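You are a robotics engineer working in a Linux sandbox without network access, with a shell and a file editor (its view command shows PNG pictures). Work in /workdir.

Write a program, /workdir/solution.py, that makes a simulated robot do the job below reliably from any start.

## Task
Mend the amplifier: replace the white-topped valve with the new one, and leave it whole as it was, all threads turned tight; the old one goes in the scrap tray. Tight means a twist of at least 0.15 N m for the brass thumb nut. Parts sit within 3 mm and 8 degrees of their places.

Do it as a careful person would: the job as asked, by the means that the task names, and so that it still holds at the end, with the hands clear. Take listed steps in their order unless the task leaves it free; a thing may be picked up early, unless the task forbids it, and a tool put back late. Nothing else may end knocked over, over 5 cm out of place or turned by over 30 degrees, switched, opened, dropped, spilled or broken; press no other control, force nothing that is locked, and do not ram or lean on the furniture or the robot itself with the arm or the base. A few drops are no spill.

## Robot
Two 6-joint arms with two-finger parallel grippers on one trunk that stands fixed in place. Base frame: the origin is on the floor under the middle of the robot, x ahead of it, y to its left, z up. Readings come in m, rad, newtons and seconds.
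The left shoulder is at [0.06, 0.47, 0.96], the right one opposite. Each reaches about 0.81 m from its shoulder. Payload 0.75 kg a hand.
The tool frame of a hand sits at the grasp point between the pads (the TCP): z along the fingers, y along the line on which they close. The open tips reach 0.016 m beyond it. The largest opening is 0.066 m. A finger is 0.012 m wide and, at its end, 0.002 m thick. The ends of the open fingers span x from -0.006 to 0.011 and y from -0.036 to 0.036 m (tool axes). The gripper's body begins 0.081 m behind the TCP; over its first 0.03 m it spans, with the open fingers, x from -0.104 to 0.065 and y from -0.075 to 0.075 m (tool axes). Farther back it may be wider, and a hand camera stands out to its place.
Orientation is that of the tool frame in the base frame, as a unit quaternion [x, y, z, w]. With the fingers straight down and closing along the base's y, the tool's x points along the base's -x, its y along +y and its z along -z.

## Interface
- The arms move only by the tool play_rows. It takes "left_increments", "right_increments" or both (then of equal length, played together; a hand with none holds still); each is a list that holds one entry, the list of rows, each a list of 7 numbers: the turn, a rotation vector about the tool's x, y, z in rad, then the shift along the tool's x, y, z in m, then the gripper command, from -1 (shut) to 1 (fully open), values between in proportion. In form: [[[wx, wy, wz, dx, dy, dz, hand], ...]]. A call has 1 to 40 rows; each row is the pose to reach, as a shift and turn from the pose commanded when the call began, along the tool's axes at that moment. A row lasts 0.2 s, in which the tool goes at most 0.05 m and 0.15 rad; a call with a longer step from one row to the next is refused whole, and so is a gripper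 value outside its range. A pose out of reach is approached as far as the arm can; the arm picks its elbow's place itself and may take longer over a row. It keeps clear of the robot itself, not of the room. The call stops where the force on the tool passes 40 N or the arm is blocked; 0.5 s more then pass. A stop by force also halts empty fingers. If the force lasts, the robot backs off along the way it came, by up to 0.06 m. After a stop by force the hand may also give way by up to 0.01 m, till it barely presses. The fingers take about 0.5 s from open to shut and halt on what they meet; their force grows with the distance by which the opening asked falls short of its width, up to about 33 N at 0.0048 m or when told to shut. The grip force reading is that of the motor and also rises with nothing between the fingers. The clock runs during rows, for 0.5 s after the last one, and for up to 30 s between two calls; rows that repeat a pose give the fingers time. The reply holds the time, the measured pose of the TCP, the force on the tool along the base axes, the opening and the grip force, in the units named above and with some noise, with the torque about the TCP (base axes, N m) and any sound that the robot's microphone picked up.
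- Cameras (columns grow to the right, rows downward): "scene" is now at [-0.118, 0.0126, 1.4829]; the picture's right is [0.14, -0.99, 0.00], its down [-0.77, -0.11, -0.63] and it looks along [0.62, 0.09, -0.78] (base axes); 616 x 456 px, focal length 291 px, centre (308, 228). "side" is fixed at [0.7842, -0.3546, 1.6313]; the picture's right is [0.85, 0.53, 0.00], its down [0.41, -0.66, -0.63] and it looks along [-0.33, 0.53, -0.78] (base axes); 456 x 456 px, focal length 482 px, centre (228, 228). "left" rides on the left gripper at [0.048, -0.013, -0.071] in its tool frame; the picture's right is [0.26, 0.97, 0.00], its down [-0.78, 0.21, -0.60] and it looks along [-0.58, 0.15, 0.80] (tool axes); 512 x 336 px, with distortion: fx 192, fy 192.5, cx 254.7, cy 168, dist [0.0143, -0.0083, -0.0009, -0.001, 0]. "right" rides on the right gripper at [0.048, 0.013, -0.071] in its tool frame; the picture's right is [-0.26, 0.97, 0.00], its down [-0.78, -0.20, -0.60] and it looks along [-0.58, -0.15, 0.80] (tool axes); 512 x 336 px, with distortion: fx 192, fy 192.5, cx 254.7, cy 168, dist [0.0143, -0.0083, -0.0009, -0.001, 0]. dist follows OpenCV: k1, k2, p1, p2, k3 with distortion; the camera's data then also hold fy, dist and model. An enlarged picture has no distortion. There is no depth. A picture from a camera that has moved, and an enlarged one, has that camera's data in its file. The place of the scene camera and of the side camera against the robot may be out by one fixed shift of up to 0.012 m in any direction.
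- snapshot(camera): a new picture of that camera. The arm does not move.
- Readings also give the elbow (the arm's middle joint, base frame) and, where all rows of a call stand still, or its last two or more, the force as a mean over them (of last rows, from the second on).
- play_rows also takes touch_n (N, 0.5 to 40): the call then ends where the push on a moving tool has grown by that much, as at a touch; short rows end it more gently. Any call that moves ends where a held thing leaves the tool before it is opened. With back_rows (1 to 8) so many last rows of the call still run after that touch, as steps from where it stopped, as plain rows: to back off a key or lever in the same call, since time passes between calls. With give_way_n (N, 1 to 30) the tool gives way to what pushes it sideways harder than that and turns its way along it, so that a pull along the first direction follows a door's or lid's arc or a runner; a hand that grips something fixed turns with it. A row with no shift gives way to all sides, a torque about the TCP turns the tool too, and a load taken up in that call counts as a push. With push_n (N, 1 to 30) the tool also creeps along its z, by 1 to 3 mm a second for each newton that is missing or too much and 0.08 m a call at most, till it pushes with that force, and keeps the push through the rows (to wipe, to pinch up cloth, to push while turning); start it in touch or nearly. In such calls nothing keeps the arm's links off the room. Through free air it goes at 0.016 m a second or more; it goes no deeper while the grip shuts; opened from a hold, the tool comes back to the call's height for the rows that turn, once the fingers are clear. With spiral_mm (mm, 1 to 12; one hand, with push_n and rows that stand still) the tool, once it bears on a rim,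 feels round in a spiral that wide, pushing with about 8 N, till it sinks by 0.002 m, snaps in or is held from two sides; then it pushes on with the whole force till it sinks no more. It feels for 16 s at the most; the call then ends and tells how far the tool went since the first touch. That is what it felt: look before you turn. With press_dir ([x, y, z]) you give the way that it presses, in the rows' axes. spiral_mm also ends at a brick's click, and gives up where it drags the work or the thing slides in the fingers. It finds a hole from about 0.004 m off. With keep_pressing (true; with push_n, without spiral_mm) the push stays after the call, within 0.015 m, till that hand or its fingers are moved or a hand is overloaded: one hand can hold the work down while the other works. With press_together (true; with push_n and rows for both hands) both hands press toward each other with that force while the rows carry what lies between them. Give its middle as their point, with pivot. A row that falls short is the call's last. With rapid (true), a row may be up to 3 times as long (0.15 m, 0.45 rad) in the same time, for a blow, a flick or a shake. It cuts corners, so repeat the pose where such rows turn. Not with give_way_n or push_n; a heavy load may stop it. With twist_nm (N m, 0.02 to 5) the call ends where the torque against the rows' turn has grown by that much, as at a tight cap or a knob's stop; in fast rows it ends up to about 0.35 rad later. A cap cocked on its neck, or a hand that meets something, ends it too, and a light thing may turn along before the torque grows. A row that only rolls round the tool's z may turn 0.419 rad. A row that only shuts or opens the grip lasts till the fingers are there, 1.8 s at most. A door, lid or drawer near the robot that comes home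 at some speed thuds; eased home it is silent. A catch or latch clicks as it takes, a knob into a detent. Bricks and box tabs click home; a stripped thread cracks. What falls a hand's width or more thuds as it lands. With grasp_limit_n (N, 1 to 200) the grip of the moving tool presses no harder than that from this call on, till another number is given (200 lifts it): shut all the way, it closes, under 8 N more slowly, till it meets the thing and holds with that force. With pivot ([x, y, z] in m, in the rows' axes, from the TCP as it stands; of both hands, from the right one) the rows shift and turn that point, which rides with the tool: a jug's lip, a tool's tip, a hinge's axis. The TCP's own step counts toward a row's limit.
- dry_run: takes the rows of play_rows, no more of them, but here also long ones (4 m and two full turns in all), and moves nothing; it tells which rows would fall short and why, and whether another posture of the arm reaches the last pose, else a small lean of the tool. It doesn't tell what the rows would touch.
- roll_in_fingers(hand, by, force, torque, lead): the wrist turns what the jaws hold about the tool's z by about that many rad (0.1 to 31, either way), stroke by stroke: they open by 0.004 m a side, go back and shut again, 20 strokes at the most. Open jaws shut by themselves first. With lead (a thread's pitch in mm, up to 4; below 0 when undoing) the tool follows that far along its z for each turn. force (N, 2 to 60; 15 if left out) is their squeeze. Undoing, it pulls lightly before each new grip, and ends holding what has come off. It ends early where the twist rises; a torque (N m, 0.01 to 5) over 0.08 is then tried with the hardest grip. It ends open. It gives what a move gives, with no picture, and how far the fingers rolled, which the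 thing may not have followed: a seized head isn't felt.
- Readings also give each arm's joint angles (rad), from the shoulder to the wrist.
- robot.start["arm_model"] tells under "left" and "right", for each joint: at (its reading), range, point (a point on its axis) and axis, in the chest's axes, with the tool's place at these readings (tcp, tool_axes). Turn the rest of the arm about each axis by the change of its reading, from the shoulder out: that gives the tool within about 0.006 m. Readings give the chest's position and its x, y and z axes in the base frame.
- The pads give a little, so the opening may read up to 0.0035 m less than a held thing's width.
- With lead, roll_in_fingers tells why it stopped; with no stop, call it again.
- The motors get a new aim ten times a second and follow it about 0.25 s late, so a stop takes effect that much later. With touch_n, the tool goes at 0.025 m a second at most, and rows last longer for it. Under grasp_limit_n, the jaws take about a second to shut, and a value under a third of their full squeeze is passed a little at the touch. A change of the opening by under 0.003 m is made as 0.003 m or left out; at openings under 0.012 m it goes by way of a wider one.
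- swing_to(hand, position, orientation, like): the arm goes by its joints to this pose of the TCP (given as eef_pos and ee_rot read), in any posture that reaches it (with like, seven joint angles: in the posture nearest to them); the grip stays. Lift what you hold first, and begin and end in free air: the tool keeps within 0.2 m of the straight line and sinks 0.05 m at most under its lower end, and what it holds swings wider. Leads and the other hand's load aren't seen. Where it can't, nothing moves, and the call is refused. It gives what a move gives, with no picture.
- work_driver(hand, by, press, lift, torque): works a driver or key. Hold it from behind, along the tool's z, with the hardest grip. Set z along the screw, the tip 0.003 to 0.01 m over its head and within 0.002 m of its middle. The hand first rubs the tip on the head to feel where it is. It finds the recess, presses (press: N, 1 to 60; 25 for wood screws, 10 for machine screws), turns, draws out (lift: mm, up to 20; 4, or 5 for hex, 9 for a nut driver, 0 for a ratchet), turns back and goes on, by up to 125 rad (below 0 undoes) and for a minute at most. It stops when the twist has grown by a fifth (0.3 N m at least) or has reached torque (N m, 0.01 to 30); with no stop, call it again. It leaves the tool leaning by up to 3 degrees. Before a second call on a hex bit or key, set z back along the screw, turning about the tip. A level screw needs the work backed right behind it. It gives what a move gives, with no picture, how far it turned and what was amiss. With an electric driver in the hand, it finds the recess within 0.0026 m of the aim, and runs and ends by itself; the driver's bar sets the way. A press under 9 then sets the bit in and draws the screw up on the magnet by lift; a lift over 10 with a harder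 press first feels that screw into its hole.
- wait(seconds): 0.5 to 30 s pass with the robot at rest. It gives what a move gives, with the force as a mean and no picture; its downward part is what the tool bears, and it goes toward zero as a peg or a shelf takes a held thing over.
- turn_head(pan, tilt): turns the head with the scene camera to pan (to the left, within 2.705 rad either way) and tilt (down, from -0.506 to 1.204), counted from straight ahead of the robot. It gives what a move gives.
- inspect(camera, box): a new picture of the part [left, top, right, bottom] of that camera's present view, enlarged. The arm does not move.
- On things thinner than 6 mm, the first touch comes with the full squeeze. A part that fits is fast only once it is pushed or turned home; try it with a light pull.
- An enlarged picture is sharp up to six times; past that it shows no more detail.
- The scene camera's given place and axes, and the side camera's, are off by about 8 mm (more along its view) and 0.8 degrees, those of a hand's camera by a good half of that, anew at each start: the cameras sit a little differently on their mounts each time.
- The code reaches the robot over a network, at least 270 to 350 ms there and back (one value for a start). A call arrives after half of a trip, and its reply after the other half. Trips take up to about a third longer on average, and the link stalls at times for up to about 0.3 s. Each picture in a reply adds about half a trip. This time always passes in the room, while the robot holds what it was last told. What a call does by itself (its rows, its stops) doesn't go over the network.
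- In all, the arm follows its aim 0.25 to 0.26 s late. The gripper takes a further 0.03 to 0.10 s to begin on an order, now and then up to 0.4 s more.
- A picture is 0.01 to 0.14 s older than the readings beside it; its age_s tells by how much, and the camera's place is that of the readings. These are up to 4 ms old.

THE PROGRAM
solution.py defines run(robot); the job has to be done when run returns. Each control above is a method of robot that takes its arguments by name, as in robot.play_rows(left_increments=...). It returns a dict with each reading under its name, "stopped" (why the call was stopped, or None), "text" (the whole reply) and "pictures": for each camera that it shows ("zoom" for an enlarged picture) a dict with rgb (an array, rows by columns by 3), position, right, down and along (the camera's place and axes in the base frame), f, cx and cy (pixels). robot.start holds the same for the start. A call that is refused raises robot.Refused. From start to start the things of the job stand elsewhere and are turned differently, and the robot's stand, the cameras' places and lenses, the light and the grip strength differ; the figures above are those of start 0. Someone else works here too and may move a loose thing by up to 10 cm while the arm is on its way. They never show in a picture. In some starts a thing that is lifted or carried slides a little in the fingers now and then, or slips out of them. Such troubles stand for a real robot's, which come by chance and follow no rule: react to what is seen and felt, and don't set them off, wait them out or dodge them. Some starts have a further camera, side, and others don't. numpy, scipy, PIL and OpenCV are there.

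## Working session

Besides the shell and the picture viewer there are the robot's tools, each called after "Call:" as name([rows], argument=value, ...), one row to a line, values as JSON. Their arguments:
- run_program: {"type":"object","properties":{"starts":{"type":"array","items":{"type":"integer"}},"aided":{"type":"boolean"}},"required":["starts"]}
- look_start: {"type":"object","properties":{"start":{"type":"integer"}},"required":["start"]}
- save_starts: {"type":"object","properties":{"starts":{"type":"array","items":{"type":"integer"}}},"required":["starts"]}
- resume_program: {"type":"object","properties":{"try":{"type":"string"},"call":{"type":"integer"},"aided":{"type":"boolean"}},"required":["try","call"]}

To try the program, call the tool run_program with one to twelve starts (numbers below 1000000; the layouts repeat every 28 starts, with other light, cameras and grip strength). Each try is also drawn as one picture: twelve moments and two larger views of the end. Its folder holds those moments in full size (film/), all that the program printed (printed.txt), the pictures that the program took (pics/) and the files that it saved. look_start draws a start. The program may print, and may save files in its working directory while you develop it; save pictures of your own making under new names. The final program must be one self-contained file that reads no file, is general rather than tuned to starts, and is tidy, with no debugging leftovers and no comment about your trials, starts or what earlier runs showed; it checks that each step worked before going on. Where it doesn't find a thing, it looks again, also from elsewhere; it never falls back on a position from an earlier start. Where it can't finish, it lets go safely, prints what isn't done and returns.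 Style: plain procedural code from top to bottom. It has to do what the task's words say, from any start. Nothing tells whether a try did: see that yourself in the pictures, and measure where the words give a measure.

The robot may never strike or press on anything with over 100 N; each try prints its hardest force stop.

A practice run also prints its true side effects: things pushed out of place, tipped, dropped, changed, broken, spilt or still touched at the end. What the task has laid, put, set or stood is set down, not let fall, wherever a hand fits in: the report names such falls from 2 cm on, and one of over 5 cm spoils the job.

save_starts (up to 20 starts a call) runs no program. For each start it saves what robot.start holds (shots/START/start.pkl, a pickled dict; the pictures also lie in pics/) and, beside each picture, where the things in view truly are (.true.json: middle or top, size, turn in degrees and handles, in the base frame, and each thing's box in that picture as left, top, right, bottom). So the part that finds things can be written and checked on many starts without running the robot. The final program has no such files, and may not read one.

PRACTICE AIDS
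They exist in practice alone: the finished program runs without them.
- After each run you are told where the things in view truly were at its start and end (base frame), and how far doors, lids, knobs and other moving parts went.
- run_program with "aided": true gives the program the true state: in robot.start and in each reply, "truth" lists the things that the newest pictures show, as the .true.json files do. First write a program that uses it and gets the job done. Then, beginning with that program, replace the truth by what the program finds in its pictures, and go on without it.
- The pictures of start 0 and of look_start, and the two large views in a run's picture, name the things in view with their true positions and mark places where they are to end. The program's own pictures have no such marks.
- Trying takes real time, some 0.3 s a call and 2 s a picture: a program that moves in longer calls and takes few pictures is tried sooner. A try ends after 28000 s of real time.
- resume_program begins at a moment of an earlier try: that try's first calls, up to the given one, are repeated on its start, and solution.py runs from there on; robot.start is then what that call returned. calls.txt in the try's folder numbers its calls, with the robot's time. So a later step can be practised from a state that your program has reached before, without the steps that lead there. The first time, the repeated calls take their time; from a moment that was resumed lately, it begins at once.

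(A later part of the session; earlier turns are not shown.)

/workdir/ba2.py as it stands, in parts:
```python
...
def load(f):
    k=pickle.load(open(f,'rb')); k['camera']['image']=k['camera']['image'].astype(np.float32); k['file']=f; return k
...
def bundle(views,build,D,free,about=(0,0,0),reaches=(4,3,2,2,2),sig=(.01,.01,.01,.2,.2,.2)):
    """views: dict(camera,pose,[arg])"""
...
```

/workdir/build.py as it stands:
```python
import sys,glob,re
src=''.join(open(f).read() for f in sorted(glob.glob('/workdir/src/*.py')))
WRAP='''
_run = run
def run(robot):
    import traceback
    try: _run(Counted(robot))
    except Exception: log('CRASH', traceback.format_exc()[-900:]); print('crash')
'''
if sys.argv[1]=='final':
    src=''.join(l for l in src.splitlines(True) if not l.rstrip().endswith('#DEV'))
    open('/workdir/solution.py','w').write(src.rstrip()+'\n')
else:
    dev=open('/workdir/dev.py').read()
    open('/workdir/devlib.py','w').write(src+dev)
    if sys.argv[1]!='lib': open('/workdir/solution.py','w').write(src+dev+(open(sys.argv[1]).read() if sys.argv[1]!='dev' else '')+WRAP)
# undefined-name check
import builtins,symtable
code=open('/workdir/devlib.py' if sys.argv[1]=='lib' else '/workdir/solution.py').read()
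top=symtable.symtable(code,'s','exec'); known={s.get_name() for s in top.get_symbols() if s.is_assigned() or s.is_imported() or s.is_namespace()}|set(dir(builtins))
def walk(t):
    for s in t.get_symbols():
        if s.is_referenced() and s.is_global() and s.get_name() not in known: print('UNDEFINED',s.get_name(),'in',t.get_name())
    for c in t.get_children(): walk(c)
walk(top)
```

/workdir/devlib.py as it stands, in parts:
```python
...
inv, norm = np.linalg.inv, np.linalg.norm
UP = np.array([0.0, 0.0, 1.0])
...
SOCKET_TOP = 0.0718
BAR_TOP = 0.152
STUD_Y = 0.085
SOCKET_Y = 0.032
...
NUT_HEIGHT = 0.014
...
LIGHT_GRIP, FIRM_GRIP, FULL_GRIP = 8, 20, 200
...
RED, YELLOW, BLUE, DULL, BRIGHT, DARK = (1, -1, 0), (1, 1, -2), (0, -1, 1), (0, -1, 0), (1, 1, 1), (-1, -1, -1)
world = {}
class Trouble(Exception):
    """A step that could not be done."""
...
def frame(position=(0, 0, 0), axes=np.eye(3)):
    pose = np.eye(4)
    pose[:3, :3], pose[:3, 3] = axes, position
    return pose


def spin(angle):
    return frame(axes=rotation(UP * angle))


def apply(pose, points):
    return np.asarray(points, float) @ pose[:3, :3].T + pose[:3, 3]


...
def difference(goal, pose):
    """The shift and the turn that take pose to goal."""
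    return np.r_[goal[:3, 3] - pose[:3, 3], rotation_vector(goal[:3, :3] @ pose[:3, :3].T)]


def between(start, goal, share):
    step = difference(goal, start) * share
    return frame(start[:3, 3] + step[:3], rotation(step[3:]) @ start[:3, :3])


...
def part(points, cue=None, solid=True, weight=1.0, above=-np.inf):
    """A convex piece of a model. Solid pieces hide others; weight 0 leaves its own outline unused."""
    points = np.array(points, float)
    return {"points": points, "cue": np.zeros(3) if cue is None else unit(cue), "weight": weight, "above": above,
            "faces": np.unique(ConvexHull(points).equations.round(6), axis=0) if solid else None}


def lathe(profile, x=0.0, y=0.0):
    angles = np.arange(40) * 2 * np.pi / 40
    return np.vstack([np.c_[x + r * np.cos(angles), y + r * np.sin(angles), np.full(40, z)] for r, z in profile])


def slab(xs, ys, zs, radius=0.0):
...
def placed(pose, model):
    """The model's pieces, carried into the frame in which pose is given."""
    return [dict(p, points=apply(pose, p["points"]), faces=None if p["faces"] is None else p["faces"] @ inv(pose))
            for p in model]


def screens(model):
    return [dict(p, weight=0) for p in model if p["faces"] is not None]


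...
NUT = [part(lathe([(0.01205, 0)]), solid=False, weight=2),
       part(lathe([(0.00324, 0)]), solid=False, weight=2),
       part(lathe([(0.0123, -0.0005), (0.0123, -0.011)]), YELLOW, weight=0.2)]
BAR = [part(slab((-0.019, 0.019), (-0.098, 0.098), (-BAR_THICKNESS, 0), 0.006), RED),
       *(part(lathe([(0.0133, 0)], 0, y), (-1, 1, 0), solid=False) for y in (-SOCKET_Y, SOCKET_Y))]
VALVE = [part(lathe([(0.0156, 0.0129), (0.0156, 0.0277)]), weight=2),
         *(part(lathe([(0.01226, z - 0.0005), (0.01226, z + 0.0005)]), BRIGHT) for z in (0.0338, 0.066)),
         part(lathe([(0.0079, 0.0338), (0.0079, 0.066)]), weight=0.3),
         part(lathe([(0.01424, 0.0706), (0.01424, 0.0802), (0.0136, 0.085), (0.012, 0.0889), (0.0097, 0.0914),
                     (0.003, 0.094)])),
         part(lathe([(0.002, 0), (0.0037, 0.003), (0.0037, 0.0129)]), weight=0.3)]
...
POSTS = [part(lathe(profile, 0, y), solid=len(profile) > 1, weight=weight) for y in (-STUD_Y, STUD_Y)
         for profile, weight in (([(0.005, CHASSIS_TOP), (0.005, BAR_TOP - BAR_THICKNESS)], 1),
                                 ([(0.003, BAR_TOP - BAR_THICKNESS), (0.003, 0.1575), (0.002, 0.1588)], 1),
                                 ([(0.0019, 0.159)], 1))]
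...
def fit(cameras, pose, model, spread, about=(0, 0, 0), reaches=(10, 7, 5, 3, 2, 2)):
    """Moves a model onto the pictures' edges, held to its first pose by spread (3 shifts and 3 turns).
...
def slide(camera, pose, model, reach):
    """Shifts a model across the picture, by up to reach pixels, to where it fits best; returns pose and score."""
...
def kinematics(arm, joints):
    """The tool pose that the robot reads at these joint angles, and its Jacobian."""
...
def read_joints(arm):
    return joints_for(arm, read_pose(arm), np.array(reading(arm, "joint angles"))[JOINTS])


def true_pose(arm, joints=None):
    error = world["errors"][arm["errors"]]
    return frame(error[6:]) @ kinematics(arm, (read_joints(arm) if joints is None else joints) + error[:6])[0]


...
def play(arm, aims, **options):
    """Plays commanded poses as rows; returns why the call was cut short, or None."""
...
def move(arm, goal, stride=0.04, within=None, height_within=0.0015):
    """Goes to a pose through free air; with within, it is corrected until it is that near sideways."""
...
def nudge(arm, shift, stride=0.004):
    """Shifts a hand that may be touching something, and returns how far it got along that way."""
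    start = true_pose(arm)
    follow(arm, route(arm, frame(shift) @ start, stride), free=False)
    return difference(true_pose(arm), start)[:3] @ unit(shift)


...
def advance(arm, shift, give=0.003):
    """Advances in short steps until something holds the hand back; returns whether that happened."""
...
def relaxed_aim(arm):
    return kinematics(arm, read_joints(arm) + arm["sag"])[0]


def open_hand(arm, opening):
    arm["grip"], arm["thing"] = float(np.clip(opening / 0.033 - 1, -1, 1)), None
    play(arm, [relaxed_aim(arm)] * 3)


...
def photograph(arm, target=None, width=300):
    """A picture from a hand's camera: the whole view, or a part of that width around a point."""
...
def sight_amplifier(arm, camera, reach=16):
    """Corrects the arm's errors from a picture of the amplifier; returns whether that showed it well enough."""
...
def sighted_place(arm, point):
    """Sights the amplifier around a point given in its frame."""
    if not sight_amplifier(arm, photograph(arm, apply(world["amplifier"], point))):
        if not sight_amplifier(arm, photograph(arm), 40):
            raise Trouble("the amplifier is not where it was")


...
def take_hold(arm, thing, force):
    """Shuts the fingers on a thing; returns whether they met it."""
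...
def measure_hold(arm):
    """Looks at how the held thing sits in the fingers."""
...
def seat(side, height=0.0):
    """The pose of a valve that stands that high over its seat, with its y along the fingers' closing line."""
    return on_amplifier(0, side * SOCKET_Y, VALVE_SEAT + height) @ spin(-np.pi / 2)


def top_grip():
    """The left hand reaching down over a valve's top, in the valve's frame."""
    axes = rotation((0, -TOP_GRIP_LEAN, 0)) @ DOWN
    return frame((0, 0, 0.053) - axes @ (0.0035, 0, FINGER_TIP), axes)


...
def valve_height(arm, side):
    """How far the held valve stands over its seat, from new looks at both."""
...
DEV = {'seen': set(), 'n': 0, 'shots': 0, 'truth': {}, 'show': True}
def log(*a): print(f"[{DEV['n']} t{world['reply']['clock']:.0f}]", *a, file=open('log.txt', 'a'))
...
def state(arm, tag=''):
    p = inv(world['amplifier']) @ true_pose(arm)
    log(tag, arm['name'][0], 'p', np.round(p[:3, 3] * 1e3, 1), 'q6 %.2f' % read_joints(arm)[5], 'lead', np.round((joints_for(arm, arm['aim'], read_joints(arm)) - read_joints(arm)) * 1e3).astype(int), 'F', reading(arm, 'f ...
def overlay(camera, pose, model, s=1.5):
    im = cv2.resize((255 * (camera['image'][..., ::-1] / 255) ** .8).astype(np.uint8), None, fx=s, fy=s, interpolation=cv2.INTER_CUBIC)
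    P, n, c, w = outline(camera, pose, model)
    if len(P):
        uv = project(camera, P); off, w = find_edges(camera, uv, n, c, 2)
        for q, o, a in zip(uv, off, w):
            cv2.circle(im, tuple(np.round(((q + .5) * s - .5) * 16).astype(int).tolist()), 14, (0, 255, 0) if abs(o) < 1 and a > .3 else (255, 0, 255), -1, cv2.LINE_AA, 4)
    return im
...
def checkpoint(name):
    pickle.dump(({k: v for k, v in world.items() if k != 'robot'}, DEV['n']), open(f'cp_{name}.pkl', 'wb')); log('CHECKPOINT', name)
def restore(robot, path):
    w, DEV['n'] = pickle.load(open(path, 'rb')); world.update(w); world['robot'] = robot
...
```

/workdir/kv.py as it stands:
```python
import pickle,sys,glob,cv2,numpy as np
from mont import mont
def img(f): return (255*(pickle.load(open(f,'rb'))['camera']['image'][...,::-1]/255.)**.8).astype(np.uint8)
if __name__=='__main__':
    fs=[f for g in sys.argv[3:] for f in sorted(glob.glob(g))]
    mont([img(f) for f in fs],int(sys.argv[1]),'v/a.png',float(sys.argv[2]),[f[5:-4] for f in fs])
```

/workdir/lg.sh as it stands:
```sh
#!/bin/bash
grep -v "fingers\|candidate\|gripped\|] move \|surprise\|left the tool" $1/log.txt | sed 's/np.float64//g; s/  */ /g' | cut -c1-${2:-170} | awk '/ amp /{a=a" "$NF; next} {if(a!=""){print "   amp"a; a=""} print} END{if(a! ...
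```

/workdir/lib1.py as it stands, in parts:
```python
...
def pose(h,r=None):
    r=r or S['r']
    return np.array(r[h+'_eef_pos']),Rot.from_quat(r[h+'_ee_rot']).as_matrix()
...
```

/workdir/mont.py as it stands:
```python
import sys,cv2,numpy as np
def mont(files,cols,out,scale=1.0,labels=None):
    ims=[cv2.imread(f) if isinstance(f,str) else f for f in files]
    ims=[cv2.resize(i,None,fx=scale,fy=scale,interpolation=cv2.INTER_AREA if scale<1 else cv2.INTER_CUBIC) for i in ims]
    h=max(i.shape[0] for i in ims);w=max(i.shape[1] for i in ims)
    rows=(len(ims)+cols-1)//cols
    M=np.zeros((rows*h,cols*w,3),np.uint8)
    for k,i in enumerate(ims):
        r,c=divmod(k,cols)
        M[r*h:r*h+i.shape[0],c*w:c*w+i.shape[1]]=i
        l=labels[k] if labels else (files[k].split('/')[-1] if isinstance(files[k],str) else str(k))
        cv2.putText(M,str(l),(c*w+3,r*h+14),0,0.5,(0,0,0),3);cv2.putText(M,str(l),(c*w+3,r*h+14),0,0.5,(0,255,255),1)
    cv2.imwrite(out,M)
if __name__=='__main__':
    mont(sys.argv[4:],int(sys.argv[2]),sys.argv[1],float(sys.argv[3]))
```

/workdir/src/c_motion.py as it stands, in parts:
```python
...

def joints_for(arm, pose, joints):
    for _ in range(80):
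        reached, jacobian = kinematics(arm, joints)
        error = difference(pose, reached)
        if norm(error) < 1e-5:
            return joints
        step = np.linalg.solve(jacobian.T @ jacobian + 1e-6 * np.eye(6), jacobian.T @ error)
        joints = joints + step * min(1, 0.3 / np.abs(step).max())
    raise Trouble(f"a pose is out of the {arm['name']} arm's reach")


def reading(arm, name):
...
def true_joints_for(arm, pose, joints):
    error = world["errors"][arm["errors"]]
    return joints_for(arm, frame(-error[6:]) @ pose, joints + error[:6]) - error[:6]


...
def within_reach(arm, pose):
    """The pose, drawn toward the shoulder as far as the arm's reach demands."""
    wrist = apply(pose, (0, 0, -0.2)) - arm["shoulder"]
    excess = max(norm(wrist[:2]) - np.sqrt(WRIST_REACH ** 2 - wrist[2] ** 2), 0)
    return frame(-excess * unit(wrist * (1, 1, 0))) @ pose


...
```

View /workdir/v/a.png

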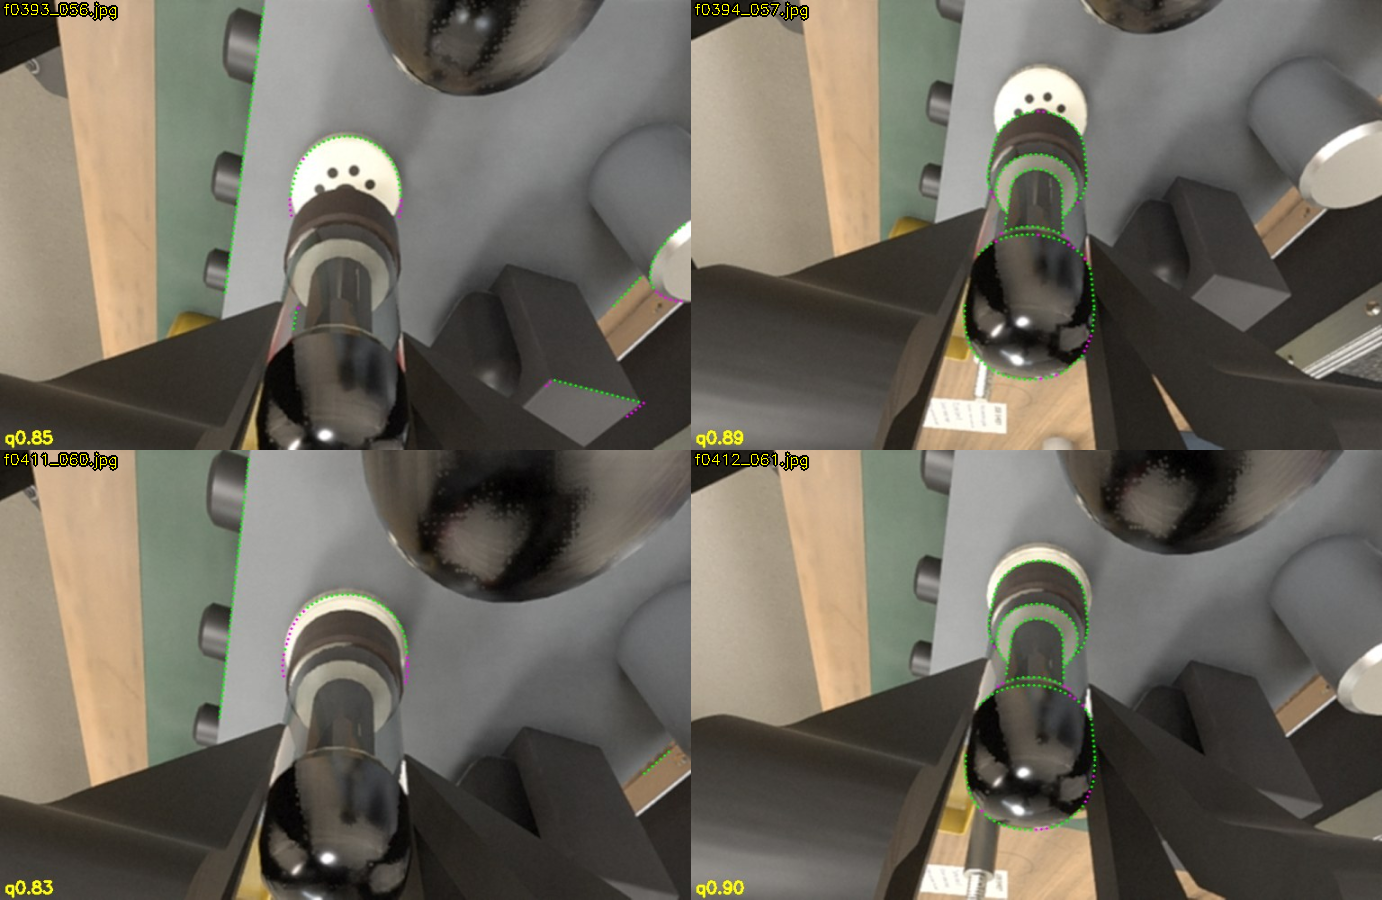

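```bash
cd /workdir
cat ba2.py; ls runs/028_start0/k*amp* | tr '\n' ' '
```

```text
from devlib import *
import devlib, glob
from mont import mont
DEV['show']=False
devlib.log=lambda *a:None
def load(f):
    k=pickle.load(open(f,'rb')); k['camera']['image']=k['camera']['image'].astype(np.float32); k['file']=f; return k
def sdist(camera,pts,targets):
    px=project(camera,pts); h=px[cv2.convexHull(px.astype(np.float32),returnPoints=False)[:,0]]
    s=np.roll(h,-1,0)-h; l=norm(s,axis=1); ok=l>1e-3; n=np.c_[s[ok,1],-s[ok,0]]/l[ok,None]
    return (targets@n.T-(h[ok]*n).sum(1)).max(1)
def bundle(views,build,D,free,about=(0,0,0),reaches=(4,3,2,2,2),sig=(.01,.01,.01,.2,.2,.2)):
    """views: dict(camera,pose,[arg])"""
    D=dict(D); nf=len(free)
    for reach in reaches:
        obs=[]
        for v in views:
            M=build(D,v.get('arg')); o=[]
            for i,p in enumerate(M):
                if not p['weight']: continue
                P,n,c,w=outline(v['camera'],v['pose'],[q if j==i else dict(q,weight=0) for j,q in enumerate(M)],3.0)
                if len(P)<2: continue
                uv=project(v['camera'],P); off,cl=find_edges(v['camera'],uv,n,c,reach); o.append((i,uv+off[:,None]*n,cl*w,cl))
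            obs.append(o)
        def res(v,o,M,pose): return np.concatenate([sdist(v['camera'],apply(pose,M[i]['points']),t) for i,t,_,_ in o])
        for it in range(3):
            args={v.get('arg') for v in views}
            M0={a:build(D,a) for a in args}; Md={a:[build({**D,k:D[k]+2e-5},a) for k in free] for a in args}
            N=nf+6*len(views); H=np.zeros((N,N)); b=np.zeros(N); stats={}
            for vi,(v,o) in enumerate(zip(views,obs)):
                a=v.get('arg'); r=res(v,o,M0[a],v['pose']); c=apply(v['pose'],about)
                mv=lambda x:frame(x[:3])@turned_about(v['pose'],x[3:],c)
                J=[(res(v,o,m,v['pose'])-r)/2e-5 for m in Md[a]]+[(res(v,o,M0[a],mv(e*s))-r)/s for e,s in zip(np.eye(6),[2e-5]*3+[1e-3]*3)]
                J=-np.array(J).T; w=np.concatenate([x[2] for x in o])/(1+(r/max(.5,reach*.5*.6**it))**2)**2
                ix=np.r_[np.arange(nf),nf+6*vi+np.arange(6)]; H[np.ix_(ix,ix)]+=J.T@(J*w[:,None]); b[ix]+=J.T@(w*r)
                H[ix[nf:],ix[nf:]]+=1/np.array(sig)**2
                hit=np.concatenate([x[3] for x in o])*(abs(r)<1); v['q']=hit.mean(); pi=np.concatenate([[x[0]]*len(x[1]) for x in o])
                for i in set(pi): stats.setdefault(int(i),[]).append(hit[pi==i].mean())
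            H[np.arange(nf),np.arange(nf)]+=1/.002**2
            x=np.linalg.solve(H,b)
            for k,d in zip(free,x): D[k]+=d
            for vi,v in enumerate(views):
                s=x[nf+6*vi:nf+6*vi+6]; v['pose']=frame(s[:3])@turned_about(v['pose'],s[3:],apply(v['pose'],about))
    print('q',np.round([v['q'] for v in views],2),'parts',{i:round(float(np.mean(s)),2) for i,s in sorted(stats.items())})
    print({k:round(float(v),5) for k,v in D.items()})
    return D
def crop(camera,pose,model,about,half,s=2):
    im=overlay(camera,pose,model,s); x,y=(project(camera,apply(pose,about))*s).astype(int); h=int(half*s)
    return cv2.copyMakeBorder(im,h,h,h,h,0)[max(y,0):max(y,0)+2*h,max(x,0):max(x,0)+2*h]
runs/028_start0/k0011_amp.pkl runs/028_start0/k0013_amp.pkl runs/028_start0/k0016_amp.pkl runs/028_start0/k0018_amp.pkl runs/028_start0/k0075_amp.pkl runs/028_start0/k0077_amp.pkl runs/028_start0/k0175_amp.pkl runs/028_start0/k0177_amp.pkl runs/028_start0/k0200_amp.pkl runs/028_start0/k0202_amp.pkl runs/028_start0/k0208_amp.pkl runs/028_start0/k0210_amp.pkl runs/028_start0/k0213_amp.pkl runs/028_start0/k0352_amp.pkl runs/028_start0/k0354_amp.pkl runs/028_start0/k0357_amp.pkl runs/028_start0/k0367_amp.pkl runs/028_start0/k0372_amp.pkl runs/028_start0/k0387_amp.pkl runs/028_start0/k0393_amp.pkl runs/028_start0/k0404_amp.pkl runs/028_start0/k0411_amp.pkl runs/028_start0/k0436_amp.pkl runs/028_start0/k0438_amp.pkl runs/028_start0/k0481_amp.pkl runs/028_start0/k0483_amp.pkl runs/028_start0/k0591_amp.pkl runs/028_start0/k0593_amp.pkl 
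```

```bash
cd /workdir && cat > e11.py <<'EOF'
STIFF = np.array([100, 220, 220, 30, 40, 10.])
def run(robot):
    restore(robot, '/workdir/runs/028_start0/cp_fit_the_new_valve.pkl')
    arm, side, valve = world['left'], world['side'], world['new valve']
    def look(tag):
        p = inv(world['amplifier']) @ true_pose(arm)
        state(arm, tag); c = photograph(arm, seat(side, .03)[:3, 3])
        log('   truth', [(t.get('centre'), t.get('tilt'), t.get('yaw')) for t in DEV['last'] if 'valve' == t['name']][1:], 'z', np.round(p[:3, 2], 3))
    def press(n=9):
        q = read_joints(arm); J = kinematics(arm, q)[1]
        for F in (15, 25, 32, 40, 48):
            aim = kinematics(arm, q + arm['sag'] + J[:3].T @ (-UP * F) / STIFF)[0]
            stop = play(arm, [between(arm['aim'], aim, s) for s in (.5, 1, 1)]); heard = 'heard' in world['reply']['text']
            if heard: log({k: v for k, v in world['reply'].items() if k not in ('pictures', 'truth') and not k.startswith(('left', 'right', 'chest'))})
            look(f'push {F}')
            if heard: break
        play(arm, [between(arm['aim'], relaxed_aim(arm), s) for s in (.3, .6, 1, 1)])
    sighted_place(arm, (0, side * SOCKET_Y, SOCKET_TOP))
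    move(arm, seat(side, 0.012) @ top_grip(), 0.01, 0.002)
    move(arm, seat(side, 0.002) @ top_grip(), 0.01, 0.001)
    valve['pose'] = seat(side, 0.002)
    take_hold(arm, valve, FULL_GRIP)
    world['valves'].discard(side)
    held0 = arm['held']
    nudge(arm, 0.03 * UP)
    measure_hold(arm)
    move(arm, seat(side, 0.12) @ inv(arm['held']))
    for yaw in (0, 0.7, 1.5, 2.3, -0.7, -1.4):
        for back, h in ((0.035, 0.115), (0.07, 0.115)):
            move(arm, seat(side, h) @ spin(yaw) @ frame((back, 0, 0)) @ inv(arm['held']))
            sight_amplifier(arm, photograph(arm, seat(side, 0.012)[:3, 3], 200 if back < .05 else 330))
    move(arm, seat(side, 0.12) @ inv(arm['held']))
    checkpoint('above')
    twist_ = spin(0.39)
    for dy in (0.002, 0.0, 0.001, 0.003, -0.001):
        move(arm, seat(side, 0.03) @ twist_ @ inv(arm['held']))
        sight_amplifier(arm, photograph(arm))
        valve_height(arm, side)
        move(arm, frame((0, dy, 0)) @ seat(side, 0.016) @ twist_ @ inv(arm['held']), 0.005, 0.0005)
        advance(arm, -0.02 * UP, 0.002)
        sight_amplifier(arm, photograph(arm))
        h = valve_height(arm, side)
        look('down')
        if h < 0.009: break
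    press()
    open_hand(arm, 0.04)
    look('open')
EOF
python3 build.py e11.py
```

```text
(no output)
```

Call:
resume_program(try="028_start0", call=415, aided=true)

```text
start 0: the program ran to its end; ended at 764 s after 12 calls; force stops 0; side effects: va valve1 is still touched; picture: runs/031_start0/film.png
truly, at the start (base frame, m): retainer bar middle [0.43, 0.14, 0.928], turned -90.0 degrees; valve middle [0.43, 0.172, 0.882], turned -90.0 degrees; valve middle [0.563, -0.112, 0.806], turned -53.0 degrees; brass thumb nut middle [0.43, 0.225, 0.939], turned -90.0 degrees; brass thumb nut middle [0.43, 0.055, 0.939], turned -90.0 degrees; white-topped valve middle [0.43, 0.108, 0.882], turned -90.0 degrees; scrap top [0.4, -0.07, 0.796], turned -90.0 degrees; scrap tray middle [0.4, -0.07, 0.807], turned -90.0 degrees; amplifier chassis middle [0.464, 0.14, 0.865], turned -90.0 degrees; service work board middle [0.46, 0.13, 0.793], turned -90.0 degrees
truly, at the end (base frame, m): retainer bar middle [0.489, 0.329, 0.796], turned 0.0 degrees; valve middle [0.43, 0.172, 0.882], turned -90.0 degrees; valve middle [0.432, 0.036, 0.994], turned 136.0 degrees; brass thumb nut middle [0.374, 0.344, 0.799], turned -158.0 degrees; brass thumb nut middle [0.374, 0.294, 0.799], turned -23.0 degrees; white-topped valve middle [0.396, -0.067, 0.811], turned 180.0 degrees; scrap top [0.4, -0.07, 0.796], turned -90.0 degrees; amplifier chassis middle [0.464, 0.14, 0.865], turned -90.0 degrees; scrap tray middle [0.4, -0.07, 0.807], turned -90.0 degrees; service work board middle [0.46, 0.13, 0.793], turned -90.0 degrees; job sheet middle [0.45, -0.365, 0.781], its own corners [[0.365, -0.332, 0.78], [0.391, -0.434, 0.781], [0.534, -0.398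, 0.78], [0.509, -0.296, 0.78]], 100% lying open; yellow guitar plug middle [0.659, -0.125, 0.787], turned 62.0 degrees; cavity cover middle [0.753, 0.19, 0.932], turned -90.0 degrees; lithium cell middle [0.65, -0.23, 0.819], turned -10.0 degrees; lithium cell middle [0.65, -0.29, 0.819], turned 30.0 degrees; mixing cup middle [0.62, -0.4, 0.808], turned -90.0 degrees
crash
```

```bash
cd /workdir && cat runs/031_start0/log.txt | sed 's/np.float64//g; s/  */ /g' | grep -v "surprise\|] move" | awk '/truth/{sub(/.*truth/,""); print p $0; p=""; next} {if(p!="")print p; p=$0} END{print p}' | cut -c1-400
```

```text
[416 t746] amp 0.8
[420 t754] took new valve 0.027
[422 t756] hold new valve 0.89 [ 1.4 -0.6 -0.1 -0.3 -0.5 -1. ] at [14.8 -0.1 68.9] [-0.164 -0.003 -0.986]
[425 t760] amp 0.79
[427 t763] CRASH Traceback (most recent call last):
 File "solution.py", line 1618, in run
 try: _run(Counted(robot))
 ~~~~^^^^^^^^^^^^^^^^
 File "solution.py", line 1597, in run
 sight_amplifier(arm, photograph(arm, seat(side, 0.012)[:3, 3], 200 if back < .05 else 330))
 ~~~~~~~~~~^^^^^^^^^^^^^^^^^^^^^^^^^^^^^^^^^^^^^^^^^^^^^^^^^^^^^^^^^^^
 File "solution.py", line 735, in photograph
 joints = joints_for(arm, picture_pose(picture) @ inv(arm["given mount"]), read_joints(arm))
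 File "solution.py", line 447, in joints_for
 raise Trouble(f"a pose is out of the {arm['name']} arm's reach")
<run_path>.Trouble: a pose is out of the left arm's reach
```

```bash
cd /workdir && python3 - <<'EOF'
import re
p='src/c_motion.py'; s=open(p).read()
s=s.replace('''def joints_for(arm, pose, joints):
    for _ in range(80):
        reached, jacobian = kinematics(arm, joints)
        error = difference(pose, reached)
        if norm(error) < 1e-5:
            return joints
        step = np.linalg.solve(jacobian.T @ jacobian + 1e-6 * np.eye(6), jacobian.T @ error)
        joints = joints + step * min(1, 0.3 / np.abs(step).max())
    raise Trouble(f"a pose is out of the {arm['name']} arm's reach")
''','''def joints_for(arm, pose, joints):
    """The joint angles, near the given ones, that come nearest to a pose."""
    for _ in range(80):
        reached, jacobian = kinematics(arm, joints)
        error = difference(pose, reached)
        if norm(error) < 1e-5:
            break
        step = np.linalg.solve(jacobian.T @ jacobian + (1e-6 + 0.05 * norm(error[:3])) * np.eye(6), jacobian.T @ error)
        joints = joints + step * min(1, 0.3 / np.abs(step).max())
    return joints
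''')
s=s.replace('''    return joints_for(arm, frame(-error[6:]) @ pose, joints + error[:6]) - error[:6]
''','''    joints = joints_for(arm, frame(-error[6:]) @ pose, joints + error[:6]) - error[:6]
    if norm(difference(pose, true_pose(arm, joints))) > 0.001:
        raise Trouble(f"a pose is out of the {arm['name']} arm's reach")
    return joints
''')
open(p,'w').write(s)
p='e11.py'; s=open(p).read()
s=s.replace("move(arm, seat(side, h) @ spin(yaw) @ frame((back, 0, 0)) @ inv(arm['held']))","move(arm, within_reach(arm, seat(side, h) @ spin(yaw) @ frame((back, 0, 0)) @ inv(arm['held'])))")
s=s.replace("for yaw in (0, 0.7, 1.5, 2.3, -0.7, -1.4):","for yaw in (0, 0.7, 1.5, 2.3, 1.0, -0.7, -1.4):")
open(p,'w').write(s)
EOF
python3 build.py e11.py
```

```text
(no output)
```

Call:
resume_program(try="028_start0", call=415, aided=true)

```text
start 0: the program ran to its end; ended at 827 s after 63 calls; force stops 0; side effects: none; picture: runs/032_start0/film.png
truly, at the start (base frame, m): retainer bar middle [0.43, 0.14, 0.928], turned -90.0 degrees; valve middle [0.43, 0.172, 0.882], turned -90.0 degrees; valve middle [0.563, -0.112, 0.806], turned -53.0 degrees; brass thumb nut middle [0.43, 0.225, 0.939], turned -90.0 degrees; brass thumb nut middle [0.43, 0.055, 0.939], turned -90.0 degrees; white-topped valve middle [0.43, 0.108, 0.882], turned -90.0 degrees; scrap top [0.4, -0.07, 0.796], turned -90.0 degrees; scrap tray middle [0.4, -0.07, 0.807], turned -90.0 degrees; amplifier chassis middle [0.464, 0.14, 0.865], turned -90.0 degrees; service work board middle [0.46, 0.13, 0.793], turned -90.0 degrees
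truly, at the end (base frame, m): retainer bar middle [0.489, 0.329, 0.796], turned 0.0 degrees; valve middle [0.43, 0.172, 0.882], turned -90.0 degrees; valve middle [0.43, 0.108, 0.882], turned 158.0 degrees; brass thumb nut middle [0.374, 0.344, 0.799], turned -158.0 degrees; brass thumb nut middle [0.374, 0.294, 0.799], turned -23.0 degrees; white-topped valve middle [0.396, -0.067, 0.811], turned 180.0 degrees; scrap top [0.4, -0.07, 0.796], turned -90.0 degrees; amplifier chassis middle [0.464, 0.14, 0.865], turned -90.0 degrees; service work board middle [0.46, 0.13, 0.793], turned -90.0 degrees; scrap tray middle [0.4, -0.07, 0.807], turned -90.0 degrees; cavity cover middle [0.753, 0.19, 0.932], turned -90.0 degrees; yellow guitar plug middle [0.659, -0.125, 0.787], turned 62.0 degrees; job sheet middle [0.45, -0.365, 0.781], its own corners [[0.365, -0.332, 0.78], [0.391, -0.434, 0.781], [0.534, -0.398, 0.78], [0.509, -0.296, 0.78]], 100% lying open; lithium cell middle [0.65, -0.23, 0.819], turned -10.0 degrees; truss rod wrench middle [0.651, 0.479, 0.8], turned -8.0 degrees; mixing cup middle [0.62, -0.4, 0.808], turned -90.0 degrees
truly, parts that move: guitar tone knob turns from 0 (shut) to 300 (open) degrees: 300 at the start, 300 to 300 on the way, 300 at the end
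```

```bash
cd /workdir && cat runs/032_start0/log.txt | sed 's/np.float64//g; s/  */ /g' | grep -v "surprise\|] move" | awk '/truth/{sub(/.*truth/,""); print p $0; p=""; next} {if(p!="")print p; p=$0} END{print p}' | cut -c1-400
```

```text
[416 t746] amp 0.8
[420 t754] took new valve 0.027
[422 t756] hold new valve 0.88 [ 1.6 -0.5 -0.2 -0.2 -0.5 -0.7] at [14.1 -0.2 68.2] [-0.163 -0.001 -0.987]
[425 t760] amp 0.82
[427 t763] amp 0.82
[429 t766] amp 0.81
[431 t768] amp 0.87
[433 t771] amp 0.68
[435 t773] amp 0.85
[437 t776] amp 0.77
[439 t778] amp 0.93
[441 t782] amp 0.78
[443 t784] amp 0.88
[445 t788] amp 0.83
[447 t790] amp 0.81
[449 t792] amp 0.83
[451 t794] amp 0.96
[452 t798] CHECKPOINT above
[454 t800] amp 0.87
[455 t800] amp 0.81
[456 t800] hold new valve 0.91 [ 0.1 -0. -0.1 -0. -0. 0.1] at [14.2 -0.1 68.1] [-0.163 -0.002 -0.987]
[456 t800] valve at [ 1.9 -1.3 30.1 0.2 0.7 22.4] [('valve', [0.43, 0.172, 0.882], -90.0, 0), ('valve', [0.429, 0.106, 0.909], 158.0, 1)]
[466 t815] lags -0.1 0.2 0.9 1.7 0.9 0.3 1.5 3.6 [5.1, -4.1, 11.6]
[467 t815] amp 0.79
[468 t815] amp 0.77
[469 t815] hold new valve 0.88 [ 0. -0.1 -0.2 -0.1 -0.1 -0. ] at [14.1 -0.1 68. ] [-0.162 -0.004 -0.987]
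[469 t815] valve at [-2.9 0.8 -1. -1. -2.7 21.3] [('valve', [0.43, 0.172, 0.882], -90.0, 0), ('valve', [0.429, 0.107, 0.883], 158.0, 1)]
[470 t815] down l p [ -4.9 -33.2 123.4] q6 -0.49 lead [ 1 24 5 1 1 1] F [5.1, -4.1, 11.6] T [0.32, 0.21, -0.1] w 0.027 33.5 [([0.429, 0.107, 0.883], 1, 158.0)] z [ 0.104 -0.16 -0.982]
[472 t820] push 15 l p [ -5.2 -32.7 123. ] q6 -0.48 lead [ 0 33 16 -7 12 1] F [12.7, -10.9, 16.2] T [-0.35, -0.25, 0.01] w 0.027 32.8 [([0.429, 0.108, 0.883], 1, 158.0)] z [ 0.107 -0.157 -0.982]
[474 t822] SAID left None :: heard: snap
[474 t822] {'stopped': None, 'text': "clock: 822.2\nleft_eef_pos: [0.4282, 0.1071, 0.9063]\nleft_ee_rot: [0.564, 0.82, -0.049, 0.085]\nleft_force: [6.0, -5.9, 17.6]\nleft_torque: [-0.47, -0.54, -0.06]\nleft_width: 0.027\nleft_finger_force: 33.4\nleft_joint angles: [0.75, 0.497, 0.0, 1.389, 0.082, 1.072, -0.487]\nleft_elbow: [0.2031, 0.3372, 1.1949]\nright_eef_pos: [0.2979, -0.3072, 1.1072]\nright_
[474 t822] push 25 l p [ -5. -32. 122.2] q6 -0.49 lead [ 0 56 29 -8 23 4] F [6.0, -5.9, 17.6] T [-0.47, -0.54, -0.06] w 0.027 33.4 [([0.429, 0.108, 0.882], 2, 158.0)] z [ 0.108 -0.154 -0.982]
[477 t826] open l p [ -5.3 -32.3 122.5] q6 -0.49 lead [ 1 -4 -2 -5 -3 4] F [3.8, -3.1, -0.4] T [0.07, -0.03, -0.04] w 0.0399 0.1 [([0.43, 0.108, 0.882], 0, 158.0)] z [ 0.109 -0.157 -0.982]
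```

```bash
cd /workdir && python3 mont.py v/a.png 3 0.6 runs/032_start0/f04{25,27,33,35,37,39,45,47,51}_* && echo ok
```

```text
ok
```

View /workdir/v/a.png

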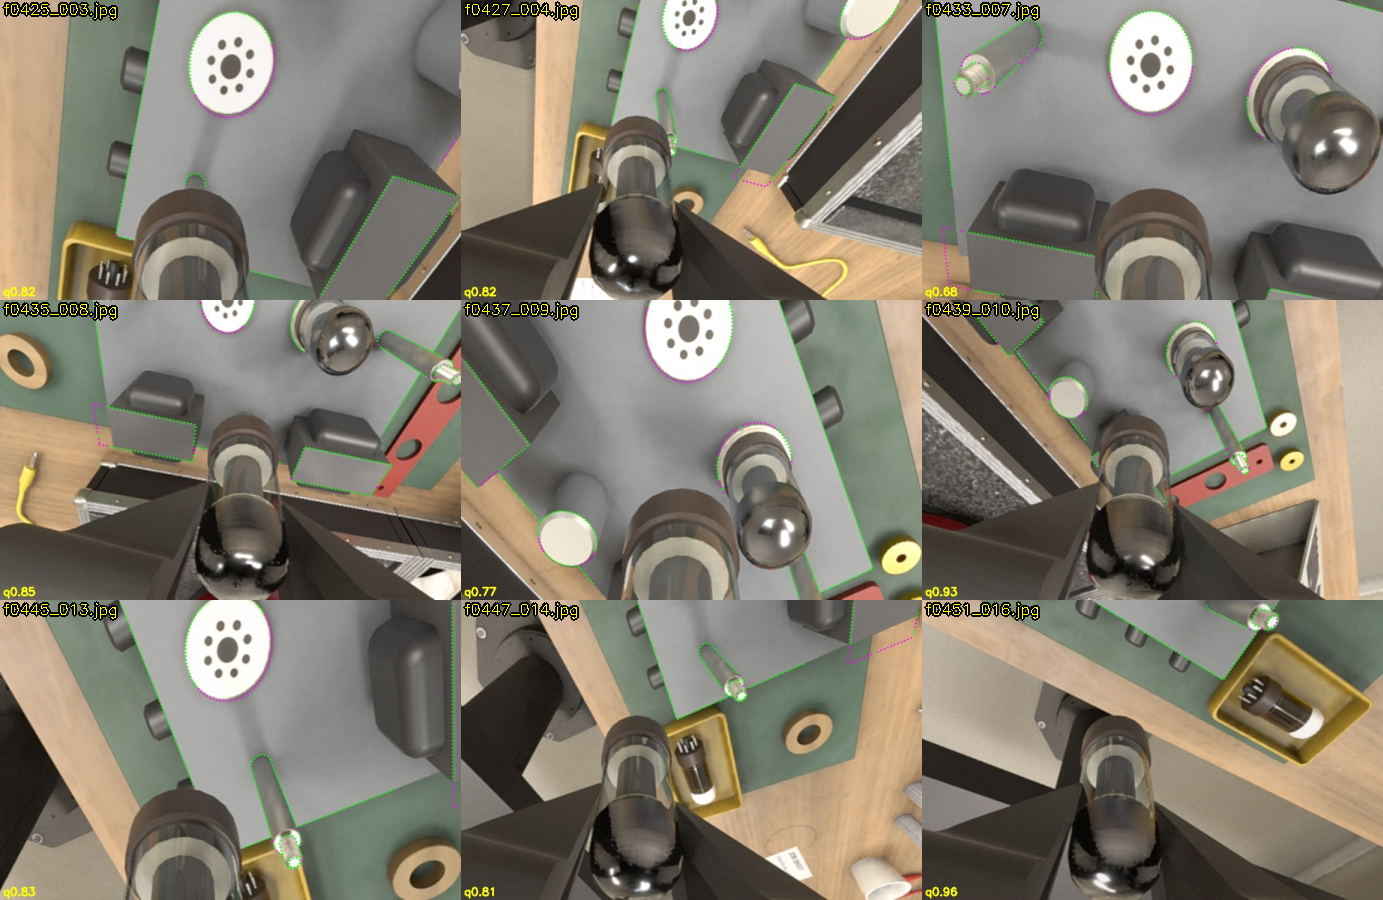

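```bash
cd /workdir && python3 build.py lib && cat > t19.py <<'EOF'
from ba2 import *
fs=sorted(glob.glob('runs/032_start0/k*amp.pkl'))+sorted(glob.glob('runs/028_start0/k0[0-2]*amp.pkl'))[::2]+sorted(glob.glob('runs/028_start2/k0[0-2]*amp.pkl'))[2::2]+sorted(glob.glob('runs/028_start6/k0[0-2]*amp.pkl'))[::2]+sorted(glob.glob('runs/028_start0/k0[45]*amp.pkl'))[2::2]
D=dict(x0=-.0352,x1=.105,cy=.125,ct=.062,sr=.018,st=.0672,hr=.0043,pr=.0087,ph=.0016,capr=.0137,capx=.0845,capz=.1098,tx0=.065,tx1=.095,ty0=.04,ty1=.11,tz=.1213,sz=.055,sr0=.018)
def build(D,arg):
    valves,nuts,bar=arg
    M=[part(slab((D['x0'],D['x1']),(-D['cy'],D['cy']),[D['ct']]),solid=False),
       part(lathe([(D['capr'],D['capz'])],D['capx']),BRIGHT,solid=False,weight=.5),
       part(lathe([(D['capr'],D['capz']-.0008),(D['capr'],D['ct'])],D['capx']),weight=0)]
    M+=[part(slab((D['tx0'],D['tx1']),(s*D['ty0'],s*D['ty1']),[D['tz']]),solid=False,weight=.5) for s in(-1,1)]
    M+=[part(slab((.055,.105),(s*.04,s*.11),(.062,.12)),weight=0) for s in(-1,1)]
    M+=[part(lathe([(D['sr0'],D['ct']),(D['sr'],D['st'])],0,s*SOCKET_Y),BRIGHT) for s in(-1,1)]
    M+=[part(lathe([(D['hr'],D['st'])],0,-SOCKET_Y),DARK,solid=False)]
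    M+=[part(lathe([(D['ph'],D['st'])],D['pr']*np.cos(a),-SOCKET_Y+D['pr']*np.sin(a)),DARK,solid=False) for a in np.radians(np.arange(22.5,360,45))]
    M+=POSTS
    M+=placed(frame((0,SOCKET_Y,D['sz'])),VALVE)
    if -1 in valves: M+=screens(placed(frame((0,-SOCKET_Y,D['sz'])),VALVE))
    if bar: M+=placed(frame((0,0,BAR_TOP)),BAR)
    for s in nuts: M+=placed(frame((0,s*STUD_Y,BAR_TOP+NUT_HEIGHT)),NUT)
    return M
views=[]
for f in fs:
    k=load(f); v,n,b=k['state']; arg=(tuple(sorted(v)),tuple(sorted(n)),b)
    M=build(D,arg); mid=apply(inv(k['amplifier']),k['camera']['tool'][:3,3])
    pose,q=max((fit([k['camera']],g,M,[.01]*3+[.06]*3,mid) for g in (k['amplifier'],slide(k['camera'],k['amplifier'],M,16)[0])),key=lambda f:f[1])
    if q>.55: views.append(dict(camera=k['camera'],pose=pose,arg=arg,file=f))
print(len(fs),len(views))
D=bundle(views,build,D,list(D),about=(0,0,.1),reaches=(5,3,2,2))
pickle.dump((D,views),open('amp_ba.pkl','wb'))
mont([overlay(v['camera'],v['pose'],build(D,v['arg'])) for v in [views[i] for i in (1,2,5,6,7,16,19,25,27)]],3,'v/a.png',.6)
EOF
time python3 t19.py
```

```text
42 42
q [0.85 0.69 0.71 0.69 0.76 0.69 0.8  0.72 0.87 0.72 0.76 0.72 0.83 0.73 0.94 0.82 0.73 0.84 0.86 0.93 0.92 0.89 0.91 0.86 0.86 0.86 0.92 0.91 0.82 0.93 0.85 0.91 0.93 0.94 0.81 0.94 0.83 0.87 0.92
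 0.8  0.87 0.95] parts {0: 0.87, 1: 0.76, 3: 0.8, 4: 0.95, 7: 0.98, 8: 0.96, 9: 1.0, 10: 0.15, 11: 0.18, 12: 0.16, 13: 0.14, 14: 0.16, 15: 0.1, 16: 0.15, 17: 0.13, 18: 0.89, 19: 0.83, 20: 0.94, 21: 0.95, 22: 0.67, 23: 0.81, 24: 0.93, 25: 0.99, 26: 0.17, 27: 0.97, 28: 0.71, 36: 0.99, 37: 0.98, 38: 0.96, 39: 0.84, 40: 1.0, 41: 0.58, 42: 0.95, 43: 1.0, 44: 0.61}
{'x0': -0.03498, 'x1': 0.10523, 'cy': 0.12518, 'ct': 0.06192, 'sr': 0.01808, 'st': 0.06602, 'hr': 0.0044, 'pr': 0.00916, 'ph': 0.00368, 'capr': 0.01382, 'capx': 0.08497, 'capz': 0.10952, 'tx0': 0.06516, 'tx1': 0.0951, 'ty0': 0.04024, 'ty1': 0.11018, 'tz': 0.12134, 'sz': 0.0548, 'sr0': 0.01642}
real	0m37.309s
user	0m36.706s
sys	0m0.360s
```

```bash
cd /workdir && sed -i 's/np.arange(22.5,360,45)/np.arange(0,360,45)/; s/st=.0672/st=.066/' t19.py && python3 t19.py
```

```text
42 42
q [0.85 0.95 0.87 0.88 0.9  0.84 0.86 0.87 0.87 0.88 0.89 0.96 0.83 0.94 0.95 0.87 0.82 0.85 0.82 0.91 0.91 0.89 0.91 0.88 0.87 0.85 0.92 0.91 0.82 0.94 0.82 0.91 0.93 0.94 0.8  0.94 0.83 0.87 0.9
 0.79 0.85 0.95] parts {0: 0.87, 1: 0.77, 3: 0.8, 4: 0.95, 7: 0.93, 8: 0.93, 9: 1.0, 10: 1.0, 11: 1.0, 12: 1.0, 13: 1.0, 14: 1.0, 15: 1.0, 16: 1.0, 17: 1.0, 18: 0.89, 19: 0.84, 20: 0.93, 21: 0.96, 22: 0.67, 23: 0.81, 24: 0.93, 25: 0.98, 26: 0.17, 27: 0.95, 28: 0.69, 36: 0.99, 37: 0.98, 38: 0.96, 39: 0.84, 40: 1.0, 41: 0.58, 42: 0.95, 43: 1.0, 44: 0.6}
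{'x0': -0.03499, 'x1': 0.1052, 'cy': 0.12514, 'ct': 0.06203, 'sr': 0.01807, 'st': 0.06633, 'hr': 0.00441, 'pr': 0.00887, 'ph': 0.00161, 'capr': 0.01382, 'capx': 0.08499, 'capz': 0.10948, 'tx0': 0.06516, 'tx1': 0.0951, 'ty0': 0.04023, 'ty1': 0.1102, 'tz': 0.12134, 'sz': 0.0548, 'sr0': 0.01698}
```

View /workdir/v/a.png

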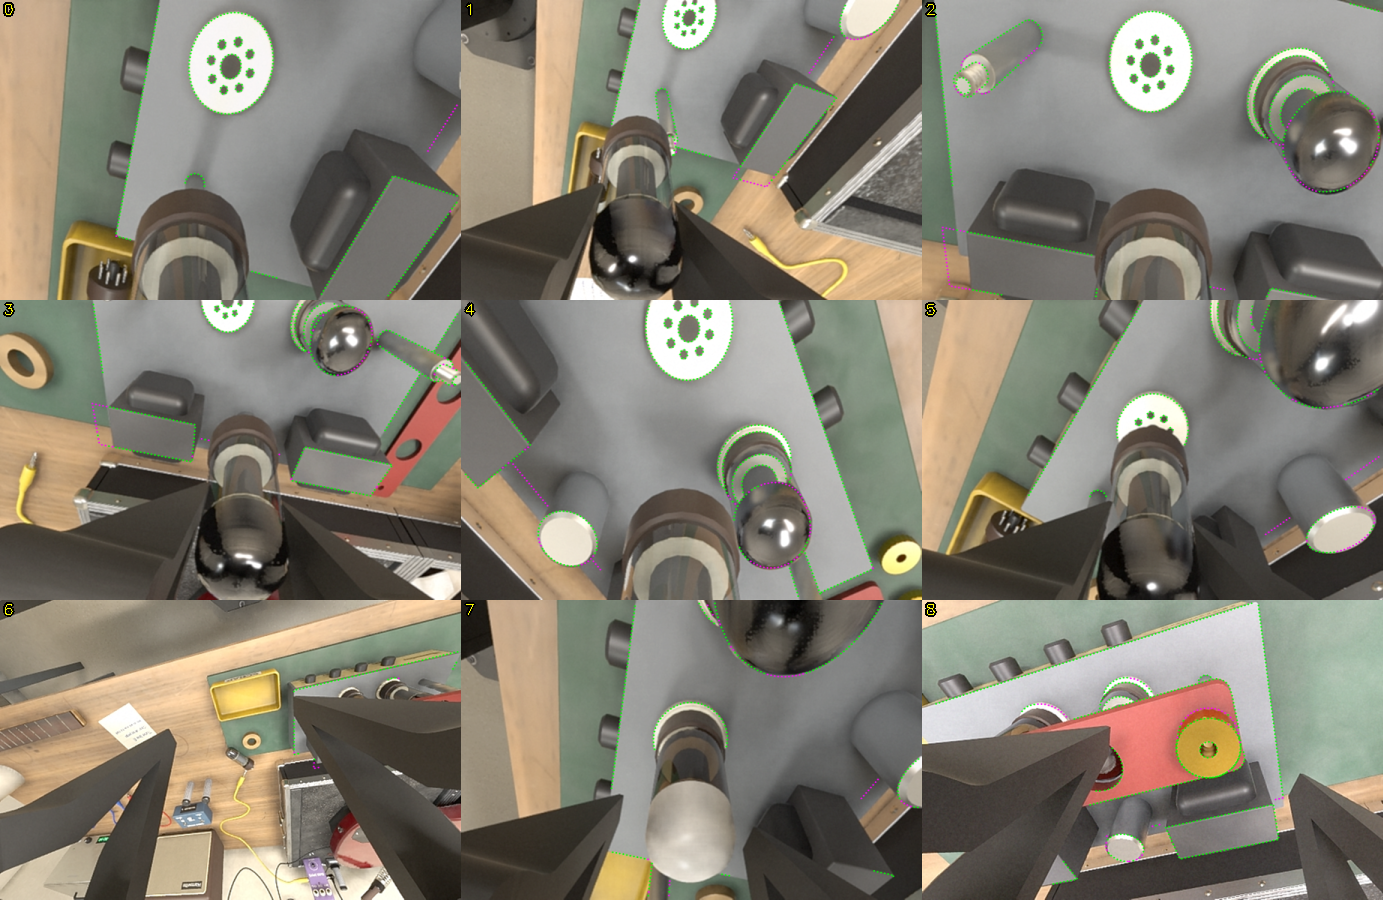

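```bash
cd /workdir && sed -i "s/x1=.105,/x1=.1147,ty2=.1,d1=.0802,d2=.0136,d3=.012,d4=.0097,d5=.0055,d6=.094,/; s/(s\*D\['ty0'\],s\*D\['ty1'\]),/(s*D['ty0'],s*D['ty1' if s>0 else 'ty2']),/; s/(s\*.04,s\*.11),(.062/(s*.04,s*(.105+.005*s)),(.062/" t19.py && python3 - <<'EOF'
s=open('/workdir/t19.py').read()
s=s.replace("M+=placed(frame((0,SOCKET_Y,D['sz'])),VALVE)","V=list(VALVE); V[4]=part(lathe([(0.01424, 0.0706), (0.01424, D['d1']), (D['d2'], 0.085), (D['d3'], 0.0885), (D['d4'], 0.091), (D['d5'],.0932),(0.001, D['d6'])])); M+=placed(frame((0,SOCKET_Y,D['sz'])),V)")
open('/workdir/t19.py','w').write(s)
EOF
python3 t19.py; python3 kv.py 6 0.42 'runs/028_start[026]/k*_nut.pkl' ; cp v/a.png v/b.png; python3 kv.py 4 0.6 'runs/028_start[026]/k*_tray.pkl'
```

```text
42 42
q [0.92 1.   0.96 0.94 0.95 0.92 0.93 0.95 0.93 0.93 0.96 0.97 0.98 0.96 0.94 0.9  0.84 0.85 0.83 0.95 0.93 0.93 0.96 0.96 0.94 0.93 0.94 0.91 0.86 0.96 0.93 0.94 0.94 0.95 0.86 0.97 0.93 0.94 0.95
 0.89 0.86 0.95] parts {0: 0.99, 1: 0.76, 3: 0.97, 4: 0.93, 7: 0.94, 8: 0.92, 9: 1.0, 10: 1.0, 11: 1.0, 12: 1.0, 13: 1.0, 14: 1.0, 15: 1.0, 16: 1.0, 17: 1.0, 18: 0.89, 19: 0.83, 20: 0.93, 21: 0.95, 22: 0.65, 23: 0.81, 24: 0.92, 25: 0.99, 26: 0.17, 27: 0.92, 28: 0.85, 36: 0.99, 37: 0.97, 38: 0.95, 39: 0.85, 40: 1.0, 41: 0.58, 42: 0.96, 43: 1.0, 44: 0.6}
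{'x0': -0.03503, 'x1': 0.11511, 'ty2': 0.10001, 'd1': 0.0835, 'd2': 0.01396, 'd3': 0.01309, 'd4': 0.01081, 'd5': 0.0055, 'd6': 0.094, 'cy': 0.12526, 'ct': 0.06167, 'sr': 0.01807, 'st': 0.06625, 'hr': 0.00441, 'pr': 0.00887, 'ph': 0.00161, 'capr': 0.0138, 'capx': 0.08481, 'capz': 0.10978, 'tx0': 0.06512, 'tx1': 0.095, 'ty0': 0.04023, 'ty1': 0.11016, 'tz': 0.12144, 'sz': 0.05452, 'sr0': 0.01686}
```

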